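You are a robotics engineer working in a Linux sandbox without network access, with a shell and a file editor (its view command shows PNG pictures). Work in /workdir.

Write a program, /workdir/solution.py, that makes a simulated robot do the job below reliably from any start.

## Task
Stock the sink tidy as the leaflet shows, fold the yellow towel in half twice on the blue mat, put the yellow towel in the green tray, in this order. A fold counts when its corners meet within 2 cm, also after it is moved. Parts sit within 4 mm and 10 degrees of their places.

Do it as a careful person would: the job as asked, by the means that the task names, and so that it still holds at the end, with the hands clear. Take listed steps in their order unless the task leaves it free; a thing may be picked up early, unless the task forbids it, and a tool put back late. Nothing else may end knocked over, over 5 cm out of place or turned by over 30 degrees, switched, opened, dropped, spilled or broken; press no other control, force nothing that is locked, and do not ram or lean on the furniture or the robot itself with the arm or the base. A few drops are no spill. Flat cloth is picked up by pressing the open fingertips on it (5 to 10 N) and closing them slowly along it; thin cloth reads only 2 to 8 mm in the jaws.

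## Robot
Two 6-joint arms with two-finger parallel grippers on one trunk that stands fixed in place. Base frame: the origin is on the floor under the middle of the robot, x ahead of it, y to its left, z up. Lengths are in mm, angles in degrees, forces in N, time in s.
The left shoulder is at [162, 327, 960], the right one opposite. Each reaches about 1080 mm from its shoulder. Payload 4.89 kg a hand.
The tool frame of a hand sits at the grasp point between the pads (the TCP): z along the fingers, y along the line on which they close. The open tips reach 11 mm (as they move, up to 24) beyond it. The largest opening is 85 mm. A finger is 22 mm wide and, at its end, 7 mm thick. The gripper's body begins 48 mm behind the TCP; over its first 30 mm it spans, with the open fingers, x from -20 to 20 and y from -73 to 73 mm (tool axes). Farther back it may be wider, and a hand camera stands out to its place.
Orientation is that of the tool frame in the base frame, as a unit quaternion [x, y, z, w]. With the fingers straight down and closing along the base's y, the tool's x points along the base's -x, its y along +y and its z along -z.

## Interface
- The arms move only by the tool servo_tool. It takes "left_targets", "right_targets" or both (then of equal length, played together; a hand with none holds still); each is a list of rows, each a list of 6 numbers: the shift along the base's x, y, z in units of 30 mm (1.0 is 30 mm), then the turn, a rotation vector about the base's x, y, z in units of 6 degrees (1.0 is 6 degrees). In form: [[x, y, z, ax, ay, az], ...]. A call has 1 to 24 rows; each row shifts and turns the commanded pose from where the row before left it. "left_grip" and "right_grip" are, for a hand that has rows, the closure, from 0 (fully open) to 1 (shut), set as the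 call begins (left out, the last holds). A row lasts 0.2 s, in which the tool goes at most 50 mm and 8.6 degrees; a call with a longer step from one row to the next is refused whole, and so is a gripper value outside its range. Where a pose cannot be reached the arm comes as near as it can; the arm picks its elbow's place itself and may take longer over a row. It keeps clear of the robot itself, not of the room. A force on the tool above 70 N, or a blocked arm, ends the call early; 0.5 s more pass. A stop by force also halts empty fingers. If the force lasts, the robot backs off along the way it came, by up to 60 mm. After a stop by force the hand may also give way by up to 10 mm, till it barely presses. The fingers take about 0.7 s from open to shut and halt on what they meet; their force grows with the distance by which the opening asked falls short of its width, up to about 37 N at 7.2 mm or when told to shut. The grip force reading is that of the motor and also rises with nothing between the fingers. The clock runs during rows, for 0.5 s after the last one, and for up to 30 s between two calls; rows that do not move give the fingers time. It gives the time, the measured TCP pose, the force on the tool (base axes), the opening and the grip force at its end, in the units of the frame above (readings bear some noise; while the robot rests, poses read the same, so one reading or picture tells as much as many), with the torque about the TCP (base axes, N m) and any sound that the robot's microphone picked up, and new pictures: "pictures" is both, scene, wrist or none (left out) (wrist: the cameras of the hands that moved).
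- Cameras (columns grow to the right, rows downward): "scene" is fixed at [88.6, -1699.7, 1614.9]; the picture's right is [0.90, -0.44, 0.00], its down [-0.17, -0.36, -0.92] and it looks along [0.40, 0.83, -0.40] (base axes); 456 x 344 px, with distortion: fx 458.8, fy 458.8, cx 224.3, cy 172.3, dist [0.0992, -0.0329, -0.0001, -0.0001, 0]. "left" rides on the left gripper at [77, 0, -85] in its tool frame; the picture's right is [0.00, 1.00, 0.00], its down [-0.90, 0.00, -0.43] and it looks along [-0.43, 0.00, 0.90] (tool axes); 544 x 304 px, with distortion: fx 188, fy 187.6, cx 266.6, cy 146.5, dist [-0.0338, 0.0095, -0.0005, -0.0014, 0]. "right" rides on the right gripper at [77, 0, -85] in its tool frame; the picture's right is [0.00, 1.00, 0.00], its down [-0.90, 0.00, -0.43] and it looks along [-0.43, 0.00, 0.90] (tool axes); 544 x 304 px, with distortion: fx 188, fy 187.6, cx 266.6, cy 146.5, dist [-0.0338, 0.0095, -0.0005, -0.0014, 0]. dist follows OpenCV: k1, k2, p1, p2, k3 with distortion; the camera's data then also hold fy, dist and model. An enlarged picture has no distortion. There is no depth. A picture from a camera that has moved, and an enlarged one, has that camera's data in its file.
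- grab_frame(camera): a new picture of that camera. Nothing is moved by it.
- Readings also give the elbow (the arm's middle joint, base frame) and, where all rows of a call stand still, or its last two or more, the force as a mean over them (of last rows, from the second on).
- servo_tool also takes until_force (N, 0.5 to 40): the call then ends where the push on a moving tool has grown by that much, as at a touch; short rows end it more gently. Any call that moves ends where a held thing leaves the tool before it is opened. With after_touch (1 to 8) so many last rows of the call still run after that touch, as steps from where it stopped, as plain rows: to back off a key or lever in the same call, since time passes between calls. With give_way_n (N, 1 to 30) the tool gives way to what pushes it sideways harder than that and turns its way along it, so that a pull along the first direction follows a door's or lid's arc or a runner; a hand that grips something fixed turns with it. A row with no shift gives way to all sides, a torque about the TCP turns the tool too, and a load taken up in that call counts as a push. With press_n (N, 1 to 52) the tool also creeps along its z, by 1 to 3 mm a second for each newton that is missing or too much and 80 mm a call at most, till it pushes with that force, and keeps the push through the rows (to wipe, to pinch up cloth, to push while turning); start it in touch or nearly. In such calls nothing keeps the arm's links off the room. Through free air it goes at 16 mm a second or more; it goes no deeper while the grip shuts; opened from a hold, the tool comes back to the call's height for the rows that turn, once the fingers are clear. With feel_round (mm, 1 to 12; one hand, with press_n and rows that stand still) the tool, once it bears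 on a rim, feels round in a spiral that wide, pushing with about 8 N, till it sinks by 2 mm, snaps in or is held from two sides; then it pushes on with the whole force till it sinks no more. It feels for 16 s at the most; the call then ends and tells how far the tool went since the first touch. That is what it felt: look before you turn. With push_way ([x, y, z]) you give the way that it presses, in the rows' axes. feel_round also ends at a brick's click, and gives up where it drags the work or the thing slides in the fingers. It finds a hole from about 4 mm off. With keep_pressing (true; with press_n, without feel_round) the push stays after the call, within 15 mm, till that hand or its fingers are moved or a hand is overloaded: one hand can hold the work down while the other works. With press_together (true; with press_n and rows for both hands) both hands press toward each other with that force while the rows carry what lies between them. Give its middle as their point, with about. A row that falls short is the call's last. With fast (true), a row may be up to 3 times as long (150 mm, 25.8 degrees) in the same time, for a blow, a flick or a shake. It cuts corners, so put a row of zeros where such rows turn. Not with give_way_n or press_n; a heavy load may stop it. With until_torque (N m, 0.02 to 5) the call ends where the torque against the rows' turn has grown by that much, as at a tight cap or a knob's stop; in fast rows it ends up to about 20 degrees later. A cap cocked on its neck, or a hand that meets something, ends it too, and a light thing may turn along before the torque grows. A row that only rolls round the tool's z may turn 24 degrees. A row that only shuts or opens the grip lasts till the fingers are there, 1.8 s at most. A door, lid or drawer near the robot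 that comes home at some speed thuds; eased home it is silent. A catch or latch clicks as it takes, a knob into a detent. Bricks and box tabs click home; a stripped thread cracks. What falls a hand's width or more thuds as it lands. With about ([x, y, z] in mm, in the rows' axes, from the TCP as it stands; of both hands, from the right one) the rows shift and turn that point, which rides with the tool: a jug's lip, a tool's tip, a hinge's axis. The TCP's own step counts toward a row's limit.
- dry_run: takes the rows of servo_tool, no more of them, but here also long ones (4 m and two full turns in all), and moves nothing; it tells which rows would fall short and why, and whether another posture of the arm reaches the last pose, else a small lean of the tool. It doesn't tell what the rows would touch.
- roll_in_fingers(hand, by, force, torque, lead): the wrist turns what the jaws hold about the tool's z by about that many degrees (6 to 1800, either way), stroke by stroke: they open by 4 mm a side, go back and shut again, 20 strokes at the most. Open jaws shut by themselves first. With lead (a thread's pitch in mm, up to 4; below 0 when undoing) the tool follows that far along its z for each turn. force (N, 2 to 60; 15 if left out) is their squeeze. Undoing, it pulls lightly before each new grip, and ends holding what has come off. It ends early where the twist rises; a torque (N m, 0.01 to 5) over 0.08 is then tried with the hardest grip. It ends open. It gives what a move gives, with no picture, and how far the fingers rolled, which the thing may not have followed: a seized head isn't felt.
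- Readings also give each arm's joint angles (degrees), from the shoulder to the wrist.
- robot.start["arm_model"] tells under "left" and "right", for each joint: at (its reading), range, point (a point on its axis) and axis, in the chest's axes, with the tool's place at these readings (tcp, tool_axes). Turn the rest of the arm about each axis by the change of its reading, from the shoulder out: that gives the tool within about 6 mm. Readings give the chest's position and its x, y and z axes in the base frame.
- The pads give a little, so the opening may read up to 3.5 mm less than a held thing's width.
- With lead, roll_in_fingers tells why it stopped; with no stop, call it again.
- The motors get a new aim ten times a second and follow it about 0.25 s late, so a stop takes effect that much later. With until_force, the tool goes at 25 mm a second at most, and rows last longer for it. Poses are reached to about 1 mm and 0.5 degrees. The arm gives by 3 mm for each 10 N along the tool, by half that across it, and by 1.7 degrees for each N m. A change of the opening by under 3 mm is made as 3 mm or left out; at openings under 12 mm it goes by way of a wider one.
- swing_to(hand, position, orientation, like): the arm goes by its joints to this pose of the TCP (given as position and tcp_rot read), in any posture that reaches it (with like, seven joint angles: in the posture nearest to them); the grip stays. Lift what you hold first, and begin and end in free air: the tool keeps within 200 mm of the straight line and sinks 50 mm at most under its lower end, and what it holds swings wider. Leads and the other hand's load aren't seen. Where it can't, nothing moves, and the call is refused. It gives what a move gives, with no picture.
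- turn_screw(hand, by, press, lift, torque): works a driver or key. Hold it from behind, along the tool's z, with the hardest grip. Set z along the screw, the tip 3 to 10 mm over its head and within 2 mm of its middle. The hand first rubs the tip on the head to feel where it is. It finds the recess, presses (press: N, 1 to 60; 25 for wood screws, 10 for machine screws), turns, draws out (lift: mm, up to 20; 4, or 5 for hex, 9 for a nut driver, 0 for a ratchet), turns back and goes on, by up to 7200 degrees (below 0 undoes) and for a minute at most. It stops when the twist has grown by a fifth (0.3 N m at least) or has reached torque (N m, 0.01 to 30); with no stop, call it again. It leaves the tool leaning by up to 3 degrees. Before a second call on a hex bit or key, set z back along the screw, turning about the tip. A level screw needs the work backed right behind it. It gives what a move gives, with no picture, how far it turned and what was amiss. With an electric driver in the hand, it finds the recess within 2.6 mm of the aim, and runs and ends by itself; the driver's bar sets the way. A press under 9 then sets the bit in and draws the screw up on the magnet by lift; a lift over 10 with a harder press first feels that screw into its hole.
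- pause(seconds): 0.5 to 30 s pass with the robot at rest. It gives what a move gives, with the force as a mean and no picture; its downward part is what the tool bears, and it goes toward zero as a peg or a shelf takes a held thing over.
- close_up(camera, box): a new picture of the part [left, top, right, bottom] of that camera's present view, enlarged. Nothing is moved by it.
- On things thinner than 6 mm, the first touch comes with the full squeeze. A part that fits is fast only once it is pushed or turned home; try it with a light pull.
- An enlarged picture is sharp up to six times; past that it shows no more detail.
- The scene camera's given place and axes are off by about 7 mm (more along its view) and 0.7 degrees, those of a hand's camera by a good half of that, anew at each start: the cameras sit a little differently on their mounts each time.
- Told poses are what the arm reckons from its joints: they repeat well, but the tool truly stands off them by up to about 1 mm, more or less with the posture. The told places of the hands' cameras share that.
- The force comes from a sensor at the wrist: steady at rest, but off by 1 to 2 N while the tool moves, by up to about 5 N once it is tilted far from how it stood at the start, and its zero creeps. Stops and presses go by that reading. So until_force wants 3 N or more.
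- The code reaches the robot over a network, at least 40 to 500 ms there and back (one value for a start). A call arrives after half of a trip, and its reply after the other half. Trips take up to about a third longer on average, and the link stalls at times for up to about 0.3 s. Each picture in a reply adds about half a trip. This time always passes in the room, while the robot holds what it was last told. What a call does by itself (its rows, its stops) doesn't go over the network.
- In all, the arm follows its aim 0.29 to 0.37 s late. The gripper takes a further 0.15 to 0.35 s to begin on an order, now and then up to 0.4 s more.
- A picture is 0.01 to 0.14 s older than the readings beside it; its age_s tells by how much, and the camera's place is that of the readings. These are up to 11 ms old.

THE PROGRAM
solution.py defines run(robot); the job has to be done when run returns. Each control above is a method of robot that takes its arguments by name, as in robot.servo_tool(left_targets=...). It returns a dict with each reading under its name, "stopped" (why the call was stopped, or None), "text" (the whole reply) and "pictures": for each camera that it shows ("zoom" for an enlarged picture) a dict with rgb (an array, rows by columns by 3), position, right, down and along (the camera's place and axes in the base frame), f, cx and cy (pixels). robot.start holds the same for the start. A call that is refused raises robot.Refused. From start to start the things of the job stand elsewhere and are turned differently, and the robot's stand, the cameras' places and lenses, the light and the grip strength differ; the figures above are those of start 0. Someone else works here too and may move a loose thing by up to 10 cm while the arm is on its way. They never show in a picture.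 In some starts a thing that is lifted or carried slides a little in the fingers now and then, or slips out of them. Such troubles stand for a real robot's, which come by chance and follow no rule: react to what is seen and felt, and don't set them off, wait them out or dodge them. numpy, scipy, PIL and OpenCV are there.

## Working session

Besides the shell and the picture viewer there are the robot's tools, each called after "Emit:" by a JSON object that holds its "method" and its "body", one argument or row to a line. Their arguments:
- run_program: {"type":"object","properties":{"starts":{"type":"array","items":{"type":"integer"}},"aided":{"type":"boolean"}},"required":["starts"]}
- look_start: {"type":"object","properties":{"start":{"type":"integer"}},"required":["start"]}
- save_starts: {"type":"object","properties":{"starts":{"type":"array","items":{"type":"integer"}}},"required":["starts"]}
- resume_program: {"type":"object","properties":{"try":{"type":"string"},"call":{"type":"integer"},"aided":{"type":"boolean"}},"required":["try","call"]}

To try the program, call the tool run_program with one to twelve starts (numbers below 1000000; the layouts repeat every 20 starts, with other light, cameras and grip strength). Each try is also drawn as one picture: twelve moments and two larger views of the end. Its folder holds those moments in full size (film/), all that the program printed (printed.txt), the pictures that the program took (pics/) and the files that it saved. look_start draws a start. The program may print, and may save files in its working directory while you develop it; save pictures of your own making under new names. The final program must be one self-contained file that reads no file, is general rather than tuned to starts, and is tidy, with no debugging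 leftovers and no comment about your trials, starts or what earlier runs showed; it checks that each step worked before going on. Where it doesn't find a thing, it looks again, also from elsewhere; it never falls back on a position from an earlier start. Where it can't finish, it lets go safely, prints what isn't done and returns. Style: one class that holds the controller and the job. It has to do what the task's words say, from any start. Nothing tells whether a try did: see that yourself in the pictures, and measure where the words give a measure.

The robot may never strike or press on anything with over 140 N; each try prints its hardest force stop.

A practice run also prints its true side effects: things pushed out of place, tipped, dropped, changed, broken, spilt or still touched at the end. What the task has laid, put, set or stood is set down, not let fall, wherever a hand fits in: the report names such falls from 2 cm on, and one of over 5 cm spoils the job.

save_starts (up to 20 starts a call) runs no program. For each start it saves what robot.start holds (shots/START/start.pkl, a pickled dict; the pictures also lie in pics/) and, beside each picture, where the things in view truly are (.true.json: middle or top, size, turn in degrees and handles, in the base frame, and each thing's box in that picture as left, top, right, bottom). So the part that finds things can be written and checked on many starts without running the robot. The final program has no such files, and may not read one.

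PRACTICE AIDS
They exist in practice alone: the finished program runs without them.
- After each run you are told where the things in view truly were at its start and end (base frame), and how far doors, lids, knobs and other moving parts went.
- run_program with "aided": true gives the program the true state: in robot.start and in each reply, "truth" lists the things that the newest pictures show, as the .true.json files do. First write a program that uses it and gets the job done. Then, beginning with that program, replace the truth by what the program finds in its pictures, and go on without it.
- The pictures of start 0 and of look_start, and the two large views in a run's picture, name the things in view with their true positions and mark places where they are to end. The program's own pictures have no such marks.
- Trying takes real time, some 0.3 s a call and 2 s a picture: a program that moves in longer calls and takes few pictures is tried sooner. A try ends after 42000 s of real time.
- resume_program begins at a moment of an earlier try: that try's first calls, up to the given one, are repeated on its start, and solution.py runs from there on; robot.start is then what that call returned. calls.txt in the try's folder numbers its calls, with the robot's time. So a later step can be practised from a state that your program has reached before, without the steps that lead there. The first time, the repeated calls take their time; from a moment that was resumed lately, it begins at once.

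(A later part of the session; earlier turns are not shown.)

View /workdir/tmp/m.png

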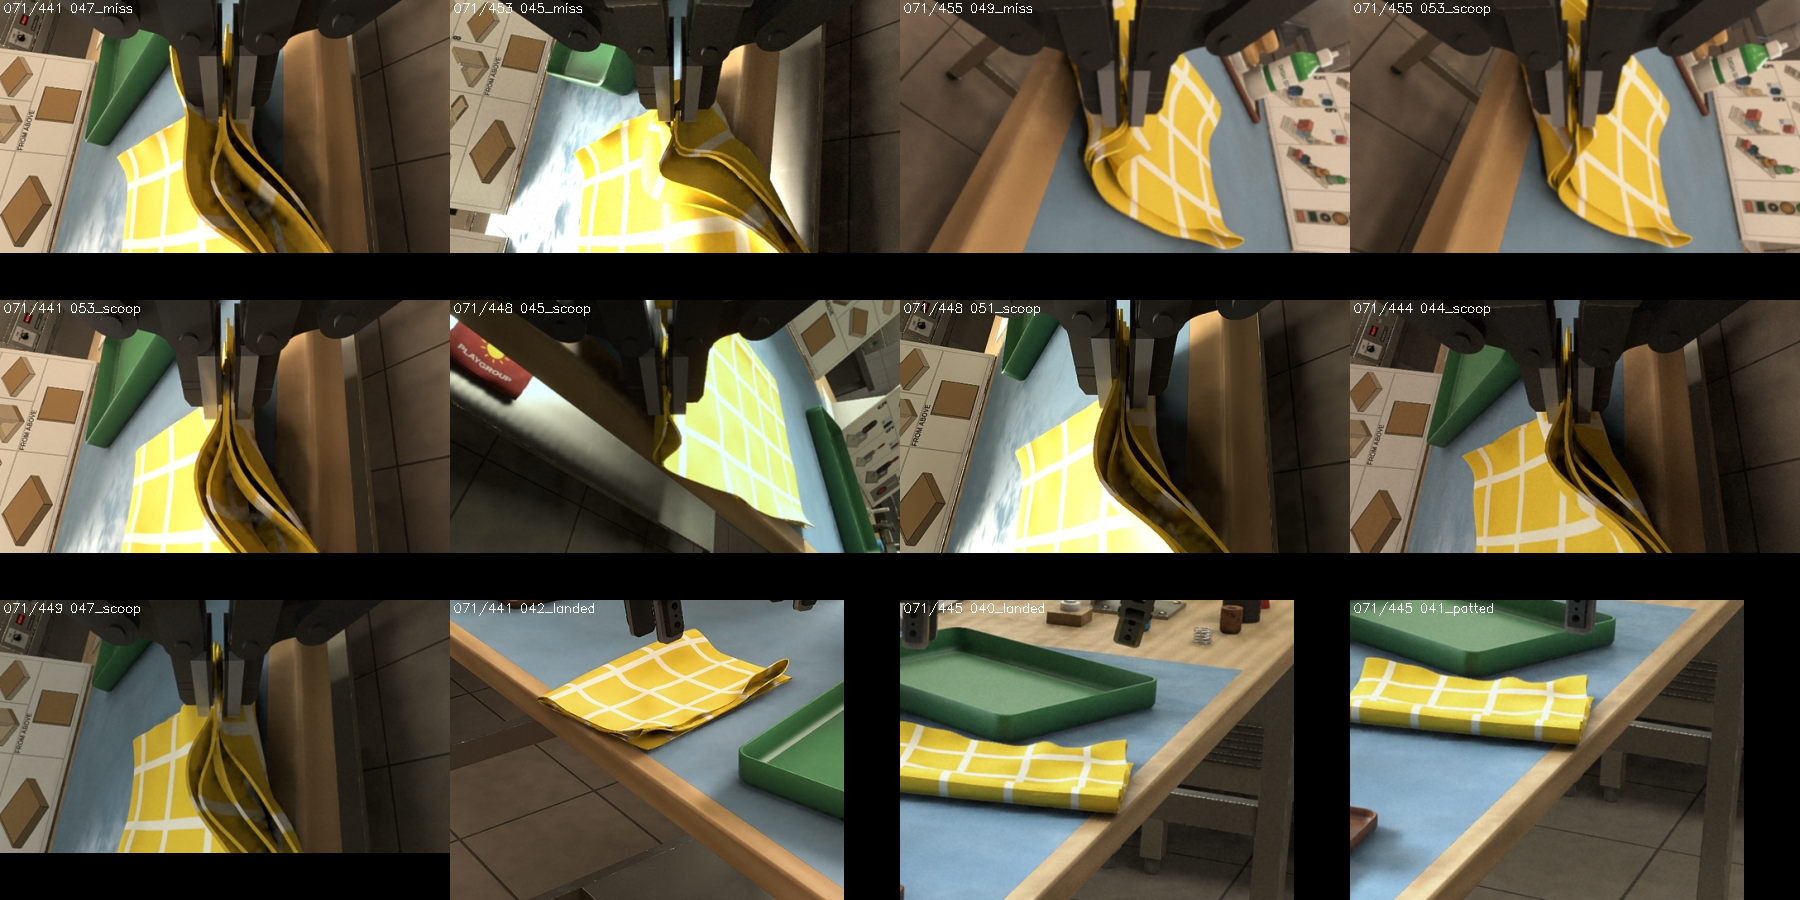

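```bash
cd /workdir; wc -l src/*.py; cat src/cloth.py
```

```text
   714 src/cloth.py
    28 src/job.py
   256 src/motion.py
   370 src/sight.py
   274 src/tidy.py
    74 src/towel.py
  1716 total
import itertools
from sight import *

WIDTH, LENGTH = 290.0, 392.0
HALF = 202.0
MARGIN = 30.0
DEPTH = 275.0
LAYER = 1.06
BRINK = -18.5
JUT = 22.0
JUTS = (19, 24, 29)
HEM, CREASE = (1, 42), (2, 50)
SLANT = 10.0
SCOOP = 52.0
DRAW = 372.0
FREE = 375.0


class Cloth:
    trail = 12

    @staticmethod
    def grid(middle, half, z):
        x, y = np.meshgrid(*(np.arange(-half, half + 1.0) + value for value in middle))
        return np.dstack([x, y, 0 * x + z])

    def top_view(self, picture, middle, half, z=TABLE + 2):
        """The mat about a spot as seen from above, a pixel a millimetre: how surely each point shows the towel,
        shows the bare table, and shows one of the towel's white lines."""
        grid = self.grid(middle, half, z)
        pixels = self.project(picture, grid)
        rgb = self.sample(picture["rgb"].astype(np.float32), pixels)
        red, green, blue = cv2.split(rgb * self.gains[picture["hand"]] + 6)
        clear = self.sample(picture["clear"], pixels) > 0.99
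        warmth, depth = (red - blue) / (red + blue), (grid[..., :2] - self.origin) @ self.back
        redness, on_mat = (red - green) / np.maximum(green - blue, 8), depth > 3
        yellow = (red > 0.9 * green) & np.where(on_mat, (green > 1.42 * blue) & (redness < 0.72), (green > 1.8 * blue) & (redness < 0.55))
        glare = (rgb[..., :2].min(-1) > 205) & (rgb[..., 2] < rgb[..., 0] + 4) & (depth < 415) & (on_mat | (redness < 0.3))
        behind = grid[..., :2] - grid[0, 0, :2] + (7 - depth[..., None]) * self.back
        glare &= on_mat | (depth < BRINK - 3) | (self.sample((yellow | glare).astype(np.float32), behind) > 0.5)
        labels = cv2.connectedComponents(cv2.morphologyEx((yellow | glare).astype(np.uint8), cv2.MORPH_OPEN, np.ones((3, 3))))[1]
        solid = (labels > 0) & (np.bincount(labels.ravel(), yellow.ravel()) > 30)[labels]
        near = cv2.morphologyEx(solid.astype(np.uint8), cv2.MORPH_CLOSE, cv2.getStructuringElement(cv2.MORPH_ELLIPSE, (21, 21))) > 0
        towel = clear & (solid | near & ((warmth > 0.02) | (rgb.min(-1) > 235)))
        full = cv2.dilate(warmth * solid, np.ones((13, 13)))
        stripe = np.clip(2.5 * (1 - warmth / np.maximum(full, 0.1)) - 0.5, 0, 1) * towel
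        return np.dstack([towel, clear & ~towel, stripe]).astype(np.float32)

    def find_corners(self, picture, middle, half):
        """The towel's corners that lie flat and free on the table, best first, as (score, [x, y, first, second]):
        the towel lies anticlockwise from the first edge's bearing to the second's. A true corner is sharp and
        shows a plain square within two white lines."""
        layers = self.top_view(picture, middle, half)
        towel, bare, stripe = cv2.split(cv2.GaussianBlur(layers, (0, 0), 1.0))
        share = cv2.filter2D(layers[..., 0], -1, cv2.getStructuringElement(cv2.MORPH_ELLIPSE, (37, 37)) / 1030)
        run = np.arange(3.0, 32, 2)
        square = np.stack(np.meshgrid(run[1:9], run[1:9]), -1).reshape(-1, 2)

        def mean(layer, points, places):
            places = np.atleast_2d(places)
            edges = self.heading(places[:, 2:]).transpose(1, 2, 0)
            return self.sample(layer, places[:, None, :2] + np.asarray(points) @ edges).mean(1)

        def beside(off):
            return np.c_[run, off + 0 * run], np.c_[off + 0 * run, run]

        found = []
        grid = np.stack(np.meshgrid(*[np.linspace(-1, 1, 5)] * 4), -1).reshape(-1, 4) * [1, 1, 2.5, 2.5]
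        for contour in cv2.findContours(layers[..., 0].astype(np.uint8), cv2.RETR_EXTERNAL, cv2.CHAIN_APPROX_NONE)[0]:
            rim = contour[:, 0]
            shares = share[rim[:, 1], rim[:, 0]]
            lowest = np.min([np.roll(shares, k) for k in range(-8, 9)], 0)
            for k in np.flatnonzero((shares == lowest) & (shares < 0.4) & (len(rim) > 150)):
                inward = self.bearing(rim[(k + 20) % len(rim)] + rim[k - 20] - 2.0 * rim[k])
                place = np.r_[rim[k], inward - 43, inward + 43]
                for span in (5, 2.5, 1.2, 0.6):
                    tries = place + span * grid
                    fits = mean(towel, np.vstack(beside(1.5)), tries) + mean(bare, np.vstack(beside(-1.5)), tries) - 1
                    fits -= np.maximum(np.abs(tries[:, 3] - tries[:, 2] - 86) - 6, 0) / 80
                    place = tries[np.argmax(fits)]
                lines = np.max([[mean(stripe, line, place)[0] for line in beside(off)] for off in range(24, 37)], 0)
                faults = 3 * mean(stripe, square, place) + 1.5 - mean(bare, np.vstack(beside(-8)), place)
                faults -= mean(towel, [(2, 2), (1.5, 4), (4, 1.5)], place) / 2
                found.append((fits.max() + lines.mean() / 2 + lines.min() / 2 - faults[0], place + [*(middle - half), 0, 0]))
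        found.sort(key=lambda corner: -corner[0])
        return [(score, place) for k, (score, place) in enumerate(found)
                if all(np.linalg.norm((place - better)[:2]) > 10 for _, better in found[:k])]

    def look_down(self, hand, middle, reach):
        return self.look(hand, self.ring(TABLE, reach) + [*middle, 0])

    def find_outlines(self, hand, middle, reach, whole=False):
        """The outlines of the towel's pieces about a spot, as a hand's camera shows them, the largest first. A whole
        outline also runs along what hides the towel."""
        towel, bare, stripe = cv2.split(self.top_view(self.look_down(hand, middle, reach), middle, reach))
        self.stripes = stripe, middle - reach
        contours = cv2.findContours(towel.astype(np.uint8), cv2.RETR_EXTERNAL, cv2.CHAIN_APPROX_NONE)[0]
        rims = [contour[:, 0] for contour in sorted(contours, key=cv2.contourArea, reverse=True)] or [np.zeros((0, 2), int)]
        bare = cv2.dilate(bare, np.ones((3, 3))) > 0
        return [rim[whole | bare[rim[:, 1], rim[:, 0]]] + middle - reach for rim in rims]

    def margin(self, start, end, inward):
        """By how much the nearest white line of the newest view lies farther inside an edge than it does inside a hem."""
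        (stripe, corner), offsets = self.stripes, np.arange(-27.0, 28)
        points = np.linspace(start, end, 30) + (MARGIN + offsets[:, None, None]) * inward - corner
        return offsets[np.argmax(np.convolve(self.sample(stripe, points).mean(1) - np.abs(offsets) / 300, np.ones(7), "same"))]

    def tips_of(self, rim, chord):
        """The tips of an outline, sharpest first, as (point, bearing into the cloth, angle)."""
        first, second = (np.degrees(np.arctan2(*(np.roll(rim, step, 0) - rim).T[::-1])) for step in (chord, -chord))
        angle = (second - first) % 360
        sharp = (angle > 24) & (angle < 122) & (angle == np.min([np.roll(angle, k) for k in range(-10, 11)], 0))
        tips = []
        for k in np.flatnonzero(sharp & (len(rim) > 4 * chord)):
            close, inward = np.roll(rim, 8 - k, 0)[:17], first[k] + angle[k] / 2
            tips.append((close[np.argmin(close @ self.heading(inward))], inward, angle[k]))
        return sorted(tips, key=lambda tip: tip[2])

    def find_tip(self, hand, near, way, reach=40, chord=22):
        """The tip of the towel, within reach of a spot, that points along `way` and sticks out farthest, or None."""
        tips = [tip for rim in self.find_outlines(hand, near, reach + 35, True) if len(rim) for tip in self.tips_of(rim, chord)
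                if np.linalg.norm(tip[0] - near) < reach and self.unit(way) @ self.heading(tip[1]) < -0.5]
        return max(tips, key=lambda tip: tip[0] @ way, default=None)

    def look_over(self, hand, middle, height):
        self.park(OTHER[hand])
        self.view(hand, middle, height, self.near_turn(self.bearing(self.aside), 0, 180))
        if self.mounts[hand][1] < 0.52:
            self.calibrate(hand)

    def find_brink(self, hand):
        """Sights the front edges of the mat and the table from close by."""
        def put(points, tries):
            return self.placed(points, np.c_[self.spot(0) + tries[:, :1] * self.back, self.bearing(self.back) + tries[:, 1]])

        outline = self.lines(*[[(depth, -170, TABLE), (depth, 170, TABLE)] for depth in (0, BRINK)], pitch=4)
        self.park(OTHER[hand])
        self.view(hand, self.spot(65), 90, self.near_turn(self.bearing(self.back), 10, 180))
        self.calibrate(hand)
        (shift, turn), _ = self.snap(self.look(hand), outline, put, np.zeros(2), (18, 2))
        front, self.back = self.spot(shift), self.heading(self.bearing(self.back) + turn)
        self.aside = self.left_of(self.back)
        self.origin = front - self.lane * self.aside

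    def depth(self, point):
        return (point[..., :2] - self.origin) @ self.back

    def find_tray(self, hand):
        """Sights the green tray from above."""
        middle = self.blocks["green tray"][0]
        self.look_over(hand, middle, 280)
        picture = self.look(hand)
        filled = self.tint(picture, ["green", "moss"])
        green = np.min([self.sample(filled, self.project(picture, self.grid(middle, 300, TABLE + z))) for z in (10, 28)], 0)
        box = self.patch(green > 0.5, self.grid(middle, 300, 0), 20000)
        if box is None:
            raise Trouble("the green tray was not found")
        self.blocks["green tray"] = (*box, TABLE + 28)

    def spot(self, depth, across=0.0):
        """A point of the mat: so far behind its front edge, and so far to the left of the free lane's middle."""
        return self.origin + depth * self.back + (self.lane + across) * self.aside

    def find_lane(self, corners, depth=0.0, slant=0.0):
        """Chooses the strip of the mat to work on: near both arms, and so that an outline with these corners (back,
        left, up), turned and set so far back, is clear of the trays and what stands on them."""
        self.lane, lanes = 0.0, np.arange(-330, 331, 3.0)
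        rim = self.lines([*corners, corners[0]], pitch=15)[0]
        rim = self.placed(np.vstack([rim, rim * [1, 0.4, 1]]), [*self.spot(depth), self.bearing(self.back) + slant])
        rim[..., 2] = np.where(rim[..., 2] > 0, TABLE + rim[..., 2], 0)
        rims = rim + lanes[:, None, None] * np.r_[self.aside, 0]
        away = np.linalg.norm(rims.mean(1)[:, :2] - (600, -80), axis=1)
        self.lane = lanes[np.argmin(away / 5 - np.minimum(self.distance(rims).min(1), 30))]

    def over(self, depth, across, height, yaw, lean=(0.0, 0.0)):
        return self.pose(self.spot(depth, across), TABLE + height, yaw, lean), None

    @staticmethod
    def tilt(layers, gap):
        """The roll at which one finger stands on so many layers of cloth, and the other on the mat."""
        return np.degrees(np.arcsin(layers * LAYER / (gap + 7)))

    def pinch_poses(self, grips, kind, flip):
        """The poses at which pinches begin, pitched as far as it takes to keep all their stages in reach."""
        (layers, opening), wishes, rolls = kind, {}, {}
        first = self.tilt(layers, opening)
        for hand, (point, inward, yaw) in grips.items():
            rolls[hand] = first if inward @ (point - [60, 420 * SIDE[hand]]) > 0 else self.tilt(layers, 16) + 2
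            wishes[hand] = self.pose(point + inward * opening / 2, TABLE + 1, yaw, inward * rolls[hand]), self.heading(yaw)
        poses = self.fit(wishes, opening, flip)
        for hand, q in poses.items():
            pitch = q[4:] @ wishes[hand][1]
            q += np.r_[wishes[hand][1] * np.clip(pitch / 1.5, -8, 8), 11 * abs(np.sin(np.radians(pitch))), 0, (first - rolls[hand]) * grips[hand][1]]
        return poses

    def load(self, hand):
        return np.r_[self.state[hand + "_ft_force"], self.state[hand + "_wrist_torque"]]

    def pinch(self, grips, kind):
        """Pinches up cloth for {hand: (where the outer finger sets down, the way to the inner one, yaw)}. The inner
        finger pins the layers while the outer one slides on the mat and arches them; the torque tells whether
        both bear. Returns whether each hand holds cloth."""
        def imbalance(hand):
            (x, y), load = grips[hand][1], self.load(hand) - free[hand]
            lever = (1000 * load[3:5] @ [y, -x] - TIP * load[:2] @ [x, y]) / max(load[2], 3)
            return np.clip(lever / (self.state[hand + "_finger_gap"] / 2 + 3.5), -1, 1) - 0.2

        def stroke(gap, shift, rolls):
            count, order = max(1, int(shift / 2.5)), {}
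            for hand, (_, (x, y), _) in grips.items():
                row = np.r_[np.array([x, y, 0]) * (shift - TIP * np.radians(rolls(hand))) / 30, np.array([y, -x, 0]) * rolls(hand) / 6]
                order.update({hand + "_targets": [(row / count).tolist()] * count + STILL * 2, hand + "_grip": 1 - gap / 85})
            self.must(self.servo(press_n=10, **order)["stopped"])

        (layers, opening), poses = kind, self.pinch_poses(grips, kind, False)
        gaps = np.linspace(opening, 16, round((opening - 4) / 12))
        for hand in sorted(poses, key=lambda hand: np.linalg.norm((self.where(hand) - poses[hand])[:2])):
            self.travel(hand, poses[hand] + [0, 0, 50, 0, 0, 0], gaps[0], TABLE + 80)
        self.must(self.move({hand: [q + [0, 0, 18, 0, 0, 0]] for hand, q in poses.items()}, step=18, rest=2))
        free = {hand: self.load(hand) for hand in grips}
        self.must(self.move({hand: [q + [0, 0, 6, 0, 0, 0], q] for hand, q in poses.items()}, step=18))
        stroke(gaps[0], 0, lambda hand: self.tilt(layers, gaps[0]) - self.where(hand)[4:] @ grips[hand][1])
        for _ in range(5):
            if all(abs(imbalance(hand)) < 0.35 and self.load(hand)[2] - free[hand][2] > 6 for hand in grips):
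                break
            stroke(gaps[0], 0, lambda hand: imbalance(hand) * (0.3 + abs(imbalance(hand)) / 2))
        for before, gap in zip(gaps, gaps[1:]):
            stroke(gap, (before - gap) / 2 + 5 * (gap == gaps[-1]),
                   lambda hand: self.tilt(layers, gap) - self.tilt(layers, before) + imbalance(hand) / 2)
        stroke(0, 0, lambda hand: 2)
        self.move({hand: [self.where(hand) + [0, 0, 4, 0, 0, 0]] for hand in grips}, gap=0, rest=2)
        return self.holds(grips, 2.25 * layers - 0.5)

    def holds(self, hands, least=0.5):
        return all(self.state[hand + "_finger_gap"] > least for hand in hands)

    def let_go(self, hands, opening=32, way=(0, 0)):
        self.jaws(hands, opening, rows=2)
        now = {hand: self.where(hand) for hand in hands}
        above = self.fit({hand: (q + [*np.multiply(way, 15), 90, 0, 0, 0], None) for hand, q in now.items()}, opening)
        self.move({hand: [q + [*np.multiply(way, 5), 28, 0, 0, 0], above[hand]] for hand, q in now.items()}, step=22)

    def hover(self, grips, kind, flip=False):
        """Brings the hands above their grips, to look from close by. Returns their yaws."""
        opening = kind[1]
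        poses = self.fit({hand: (q + [0, 0, 80, 0, 0, 0], None) for hand, q in self.pinch_poses(grips, kind, flip).items()}, opening)
< truncated lines 255-487 >
...ded towel by its back edge till its front corner on that side juts out so far over the table's
        edge. Returns its corners; those at the front that droop or are unclear are reckoned from the back ones."""
        slant, goal = SLANT, BRINK - jut + HALF - 9
        for attempt in range(5):
            rim, corners, flaws = self.find_quad(hand, middle, slant)
            if not attempt:
                self.check_fold(corners, width)
            middle, edge = sum(corners.values()) / 4, corners[1, -side] - corners[1, side]
            slant = self.near_turn(self.bearing(edge) - self.bearing(self.aside), 0, 180)
            for j in (1, -1):
                if flaws[-1, j] > 12 or self.depth(corners[-1, j]) < BRINK:
                    corners[-1, j] = corners[1, j] - HALF * self.heading(self.bearing(self.back) + slant)
            lack = self.depth(corners[-1, side]) - BRINK + jut
            if lack < 5:
                return corners
            room = self.distance(np.c_[np.linspace(corners[-1, side], corners[1, side], 9), np.zeros(9)]).min()
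            turn = np.clip((8 - side * slant) / 20, 0, 1)
            point = corners[1, side] + edge / 2 + turn * ((27 + 14 * attempt) * self.unit(edge) - edge / 2)
            way = side * self.aside * np.clip((room - 10) / lack, -0.3, 0.4 * turn) - self.back
            start = rim[np.argmin(np.linalg.norm(rim - point, axis=1))] - 12 * way
            goal -= min(lack, 12) * (attempt > 0)
            self.shove(hand, start, start + way * max(self.depth(start) - goal, 20))
            middle -= lack / 2 * self.back
        raise Trouble("the towel could not be slid to the table's edge")

    def scoop_poses(self, corner, spot, bearing, yaw, opening):
        """The way of the open fingers, pointing along a bearing, under a corner that juts out over the table's edge:
        the lower one rises close by that edge, and stops where the jaws will shut on `spot`."""
        (cos, sin), inward = self.heading(SCOOP), self.heading(bearing)
        half, short, oblique = opening / 2, 13 * (opening / 85) ** 2, inward @ self.aside
        catch = corner + 17 * np.sign((spot - corner) @ self.aside) * self.aside
        catch += self.back * (BRINK - 4.5 - 11 * abs(oblique) - self.depth(catch)) + inward * (half * cos + short * sin)
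        away, low = catch - 36 * inward - 8 * self.back, 15 - 0.79 * opening
        swept = catch + self.back * min(0, (spot - catch) @ self.back)
        return np.array([self.pose(point, TABLE + up + half * sin - short * cos, yaw, SCOOP * inward)
                         for point, up in ((away, 50), (away, low), (catch, low), (swept, 7), (spot, 7))])

    def scoop_cost(self, hand, poses, opening):
        balls, radii, slack = self.arm(hand, poses, opening)
        return 4 * max(0, 6 - (self.distance(balls) - radii).min()) + 4 * max(0, 12 - slack.min())

    def scoop(self, hand, poses, opening, least):
        """Takes all layers of a jutting corner by their faces. Backs out, and returns False, where the jaws hold less
        than they should."""
        self.travel(hand, poses[0], opening, TABLE + 70)
        self.must(self.move({hand: poses[1:3]}, step=15))
        self.must(self.move({hand: poses[3:]}, step=9, rest=1))
        self.jaws([hand], 0, rows=3)
        return self.holds([hand], least) or self.back_out(hand, poses, opening)

    def back_out(self, hand, poses, opening):
        self.jaws([hand], opening)
        self.must(self.move({hand: poses[-2::-1]}, step=15))
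        return False

    def flatten(self, anew):
        """Lays the towel out again, from one end and then from the other, till its back edge lies flat and free; with
        `anew` it does so at least once. Returns that edge's ends."""
        for attempt in range(4):
            rim, corners, flaws = self.find_quad("right", self.spot(170))
            ends = self.by_hand(corners[1, 1], corners[1, -1])
            _, width, out = self.facing(ends, self.back)
            if cv2.contourArea(rim.astype(np.float32)) < 0.36 * WIDTH * LENGTH:
                self.spread_out()
                continue
            if attempt >= anew and max(abs(width - WIDTH), flaws[1, 1], flaws[1, -1], abs(self.margin(*ends.values(), -out))) < 14:
                return ends
            self.find_lane([(depth, across, 0) for depth, across in ((0, -150), (0, 162), (240, 162), (240, -150))])
            poses, way = self.take_edge(ends, self.back)(self.edge(28))
            self.draw_up(poses, way, DRAW - 25)
            self.glide(poses, way, [(-270, 70), (-190, 24)], step=36)
            self.let_go(HANDS, way=-way)
            corners = self.find_quad("right", self.spot(170))[1]
            self.lay_forward(self.take_edge(self.by_hand(corners[-1, 1], corners[-1, -1]), way, WIDTH)(self.edge(DEPTH))[0])
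        raise Trouble("the towel does not lie flat")

    def sight_tail(self, tail, way):
        """The ends of the towel's lower edge that is to lie at `tail`, from what of it is not over the brink, and
        the flaw of its inner corner."""
        outer, inner = sorted(HANDS, key=lambda hand: self.depth(tail[hand]))
        along = self.unit(tail[outer] - tail[inner])
        rim = self.find_outlines(inner, tail[inner] + 45 * along, 115)[0]
        corner, flaw = self.square_corner(rim, way, -along)
        rim = np.vstack([rim, self.find_outlines(outer, tail[outer] - 80 * along, 105)[0]])
        ahead, run = np.array([way, along]) @ (rim[self.depth(rim) > BRINK - 18] - corner).T
        hem = (run > 100) & (run < WIDTH - 30) & (np.abs(ahead) < 5 + run / 8)
        slope = np.median(ahead[hem] / run[hem]) if hem.sum() > 20 else 0
        return {inner: corner, outer: corner + WIDTH * (along + slope * way) + 4 * way}, flaw

    def fold_once(self, ends):
        """Hangs the towel from the ends of its back edge, draws it up till its lower end lies at the front, aslant
        and with the left corner jutting out, and turns the held edge over onto that."""
        place = self.take_edge(ends, self.back, WIDTH)
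        depth, half = BRINK - JUT + WIDTH / 2 * self.heading(SLANT)[1], WIDTH / 2
        self.find_lane([(0, 3 - half, 0), (0, half + 20, 0), (200, half + 20, 0), (DRAW, half - 20, 45), (DRAW, -half, 45),
                        (200, 3 - half, 0)], depth, SLANT)
        tail, more = self.edge(depth, SLANT), -np.inf
        outer, inner = sorted(HANDS, key=lambda hand: self.depth(tail[hand]))
        poses, way = place(tail)
        arch, extra = [(-305, 115), (-232, 165), (-150, 105), (-108, 77)], 0
        for attempt in range(6):
            if more <= 0:
                self.draw_up(poses, way, DRAW + extra)
            else:
                self.glide(poses, way, [*arch[-2::-1], (-DRAW - extra, 45)], step=26)
            self.glide(poses, way, arch, step=26, rest=1)
            seen, flaw = self.sight_tail(tail, way)
            ahead = {hand: (seen[hand] - tail[hand]) @ way for hand in HANDS}
            more = 0.6 * ahead[outer] + 0.4 * ahead[inner] if flaw < 16 or attempt > 2 else 0
            if 0 < abs(more) < 7:
                poses, way = place(seen)
                for hand, q in poses.items():
                    q[:2] -= way * np.clip(FREE - DRAW - extra - ahead[hand], -6, 35)
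                self.glide(poses, way, [(-75, 55)], step=20)
                return self.land(poses, way, HEM[1] - 8)
            extra = np.clip(extra + more, -60, 25)
        raise Trouble("the towel's lower half did not lie flat")

    def fold_twice(self):
        """Turns one half of the doubled towel over onto the other: one hand scoops up the open corner, and the
        other pinches the closed one."""
        kind = CREASE
        front, rear = self.near, OTHER[self.near]
        for jut in JUTS[:2]:
            corners = self.jut_out(rear, self.spot(60, 20), 1, WIDTH + 8, jut)
            held, far = ({front: corners[-1, j], rear: corners[1, j]} for j in (1, -1))
            way = self.facing(held, -self.aside)[2]
            along = self.unit(held[rear] - held[front])
            yaws = {hand: self.near_turn(self.bearing(way) + 90, self.azimuth(hand, held[hand]), 180) for hand in HANDS}
            self.park(rear)
            spot = held[front] + 42 * way + 14 * along
            plans = {skew: self.scoop_poses(held[front], spot, self.bearing(way) + skew, yaws[front] + skew, 56) for skew in (0, 10, 20, 30)}
            skew = min(plans, key=lambda skew: skew / 2 + self.scoop_cost(front, plans[skew], 56))
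            if self.scoop(front, plans[skew], 56, 2.0):
                break
        else:
            raise Trouble("the towel's open corner was not gripped")
        spots, yaws[front] = {front: spot}, yaws[front] + skew
        inside = np.clip(15 - self.distance(np.r_[held[rear] - 20 * along, TABLE]), -4, 4)
        for _ in range(3):
            yaw = self.hover({rear: (held[rear] + inside * way - 20 * along, way, yaws[rear])}, kind, flip=True)[rear]
            held[rear] = (self.find_end(rear, held[rear], -way, along, 30) or [held[rear]])[0]
            if self.pinch({rear: (held[rear] + inside * way - 20 * along, way, yaw)}, kind):
                break
            self.let_go([rear], way=-way)
        else:
            self.back_out(front, plans[skew], 56)
            raise Trouble("the towel's closed corner was not gripped")
        spots[rear], yaws[rear] = held[rear] + (kind[1] - 4 + inside) * way - 20 * along, yaw
        offsets = {front: np.array([25, 11]), rear: np.array([kind[1] - 8 + inside, -20])}

        def over(ends, share, height):
            """The hands' poses at a share of their way to the mirror images of their spots at these ends."""
            edge = self.unit(ends[rear] - ends[front])
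            out = self.facing(ends, way)[2]
            turn = self.near_turn(self.bearing(out) - self.bearing(way), 0)
            return {hand: self.pose(spots[hand] + share * (ends[hand] + offsets[hand] @ [-out, edge] - spots[hand]), TABLE + height,
                                    yaws[hand] + share * (turn - 2 * skew * (hand == front))) for hand in HANDS}

        self.must(self.follow([{hand: (q, None) for hand, q in over(far, share, height).items()}
                               for share, height in ((0.06, 40), (0.27, 74), (0.57, 83), (0.8, 57))], step=22, rest=1))
        inset = kind[1] - 8
        self.land({hand: q + [*way * inset, 0, 0, 0, 0] for hand, q in over(far, 1, 0).items()}, way, inset, front)

    def plan_carry(self, hand, corner, diagonal):
        """The best scoop for the folded towel's open corner, the hand's pose as the towel hangs, its last pose in the
        tray and the way it goes there. Where the fingers come in askew to the diagonal, the hand is then pitched so that
        this hangs plumb. It stays tipped as in the scoop, for setting it upright would shift the layers."""
        middle, angle = self.blocks["green tray"][:2]
        plans = []
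        for skew, off, lean in itertools.product((0, 10, 20, 30), (0, -8, 8), np.arange(SCOOP, 10, -8)):
            inward, final = diagonal - skew, self.near_turn(angle, self.bearing(self.back), 180) + 36.5 + off
            turn, way = self.near_turn(final - inward, 0), -self.heading(final)
            yaw = self.near_turn(inward - 90, self.azimuth(hand, corner) - turn / 2, 180)
            poses = self.scoop_poses(corner, corner + 54 * self.heading(diagonal), inward, yaw, 72)
            hang, last = (self.tipped(self.pose(point, FOOT, yaw + by, skew * self.heading(inward + by - 90)), lean * self.heading(inward + by))
                          for point, by in ((poses[-1], 0), (middle + (72 + self.trail) * way, turn)))
            free, slack = self.room(hand, [last + [*(ahead * way), up, 0, 0, 0] for ahead, up in ((-228, 245), (0, 70), (45, 70))], 22)
            cost = 2 * max(0, 12 - slack.min()) + 2 * max(0, 12 - free.min()) + self.scoop_cost(hand, poses, 72)
            plans.append((cost - skew / 2 + abs(off) - lean, poses, hang, last, way))
        return min(plans, key=lambda plan: plan[0])[1:]

    def put_in_tray(self):
        """Scoops up the four corners together and trails the hanging towel into the green tray."""
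        hand = "right"
        for jut in JUTS:
            corners = self.jut_out(hand, self.spot(90, -50), -1, WIDTH / 2 + 6, jut)
            self.find_tray(hand)
            poses, hang, last, way = self.plan_carry(hand, corners[-1, -1], self.bearing(corners[1, 1] - corners[-1, -1]))
            if self.scoop(hand, poses, 72, 3.4):
                break
        else:
            raise Trouble("the towel's four corners were not gripped")
        self.glide({hand: hang}, self.unit(poses[-1, 4:]), [(14, 75), (45, 150), (90, 240)], step=26)
        self.blocks["green tray"] = (*self.blocks["green tray"][:3], FOOT)
        t = self.trail
        self.glide({hand: last}, way, [(-216 - t, 250)], step=30, rest=1)
        self.glide({hand: last}, way, [(-216 - t, 230), (-213 - t, 214), (-176 - t, 194), (-92 - t, 125), (-25 - t, 48), (-t, 38), (0, 37)], step=24)
        self.jaws([hand], 22)
        self.must(self.follow([{hand: (last + [*way * ahead, up, 0, 0, 0], None)} for ahead, up in ((42, 52), (48, 95))], step=12, gap=22))
        corners = self.find_quad(hand, self.blocks["green tray"][0], self.bearing(-way) - 36.5 - self.bearing(self.back))[1]
        self.check_fold(corners, WIDTH / 2 + 6)

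    def lay_off(self):
        """Lays the towel back on the mat, if a hand holds it. Returns whether one did."""
        now = {hand: self.where(hand) for hand in HANDS if self.laden(hand)}
        for hand in HANDS:
            if hand not in now and self.state[hand + "_finger_gap"] < 20:
                self.let_go([hand])
        if now:
            shift = self.back * (DEPTH - np.mean([self.depth(q) for q in now.values()]))
            try:
                self.lay_forward({hand: self.pose(q[:2] + shift, TABLE, q[3]) for hand, q in now.items()})
            except (Trouble, self.robot.Refused):
                self.follow([{hand: (self.over(120, (self.where(hand)[:2] - self.spot(0)) @ self.aside, 30, q[3])) for hand, q in now.items()}])
                self.let_go(now)
        return bool(now)

    def find_open_lane(self):
        self.find_lane([(0, -WIDTH / 2, 0), (0, WIDTH / 2 + 12, 0), (DEPTH, WIDTH / 2 - 12, 0), (DEPTH, -WIDTH / 2 - 22, 0)])

    def fold_towel(self):
        self.find_open_lane()
        self.find_brink(self.near)
        for attempt in range(4):
            try:
                if not attempt:
                    self.spread_out()
                self.fold_once(self.flatten(attempt and not laid))
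                break
            except (Trouble, self.robot.Refused) as trouble:
                print(f"Trying again: {trouble}.")
                laid = self.lay_off()
        else:
            raise Trouble("the towel is not folded")
        self.fold_twice()
```

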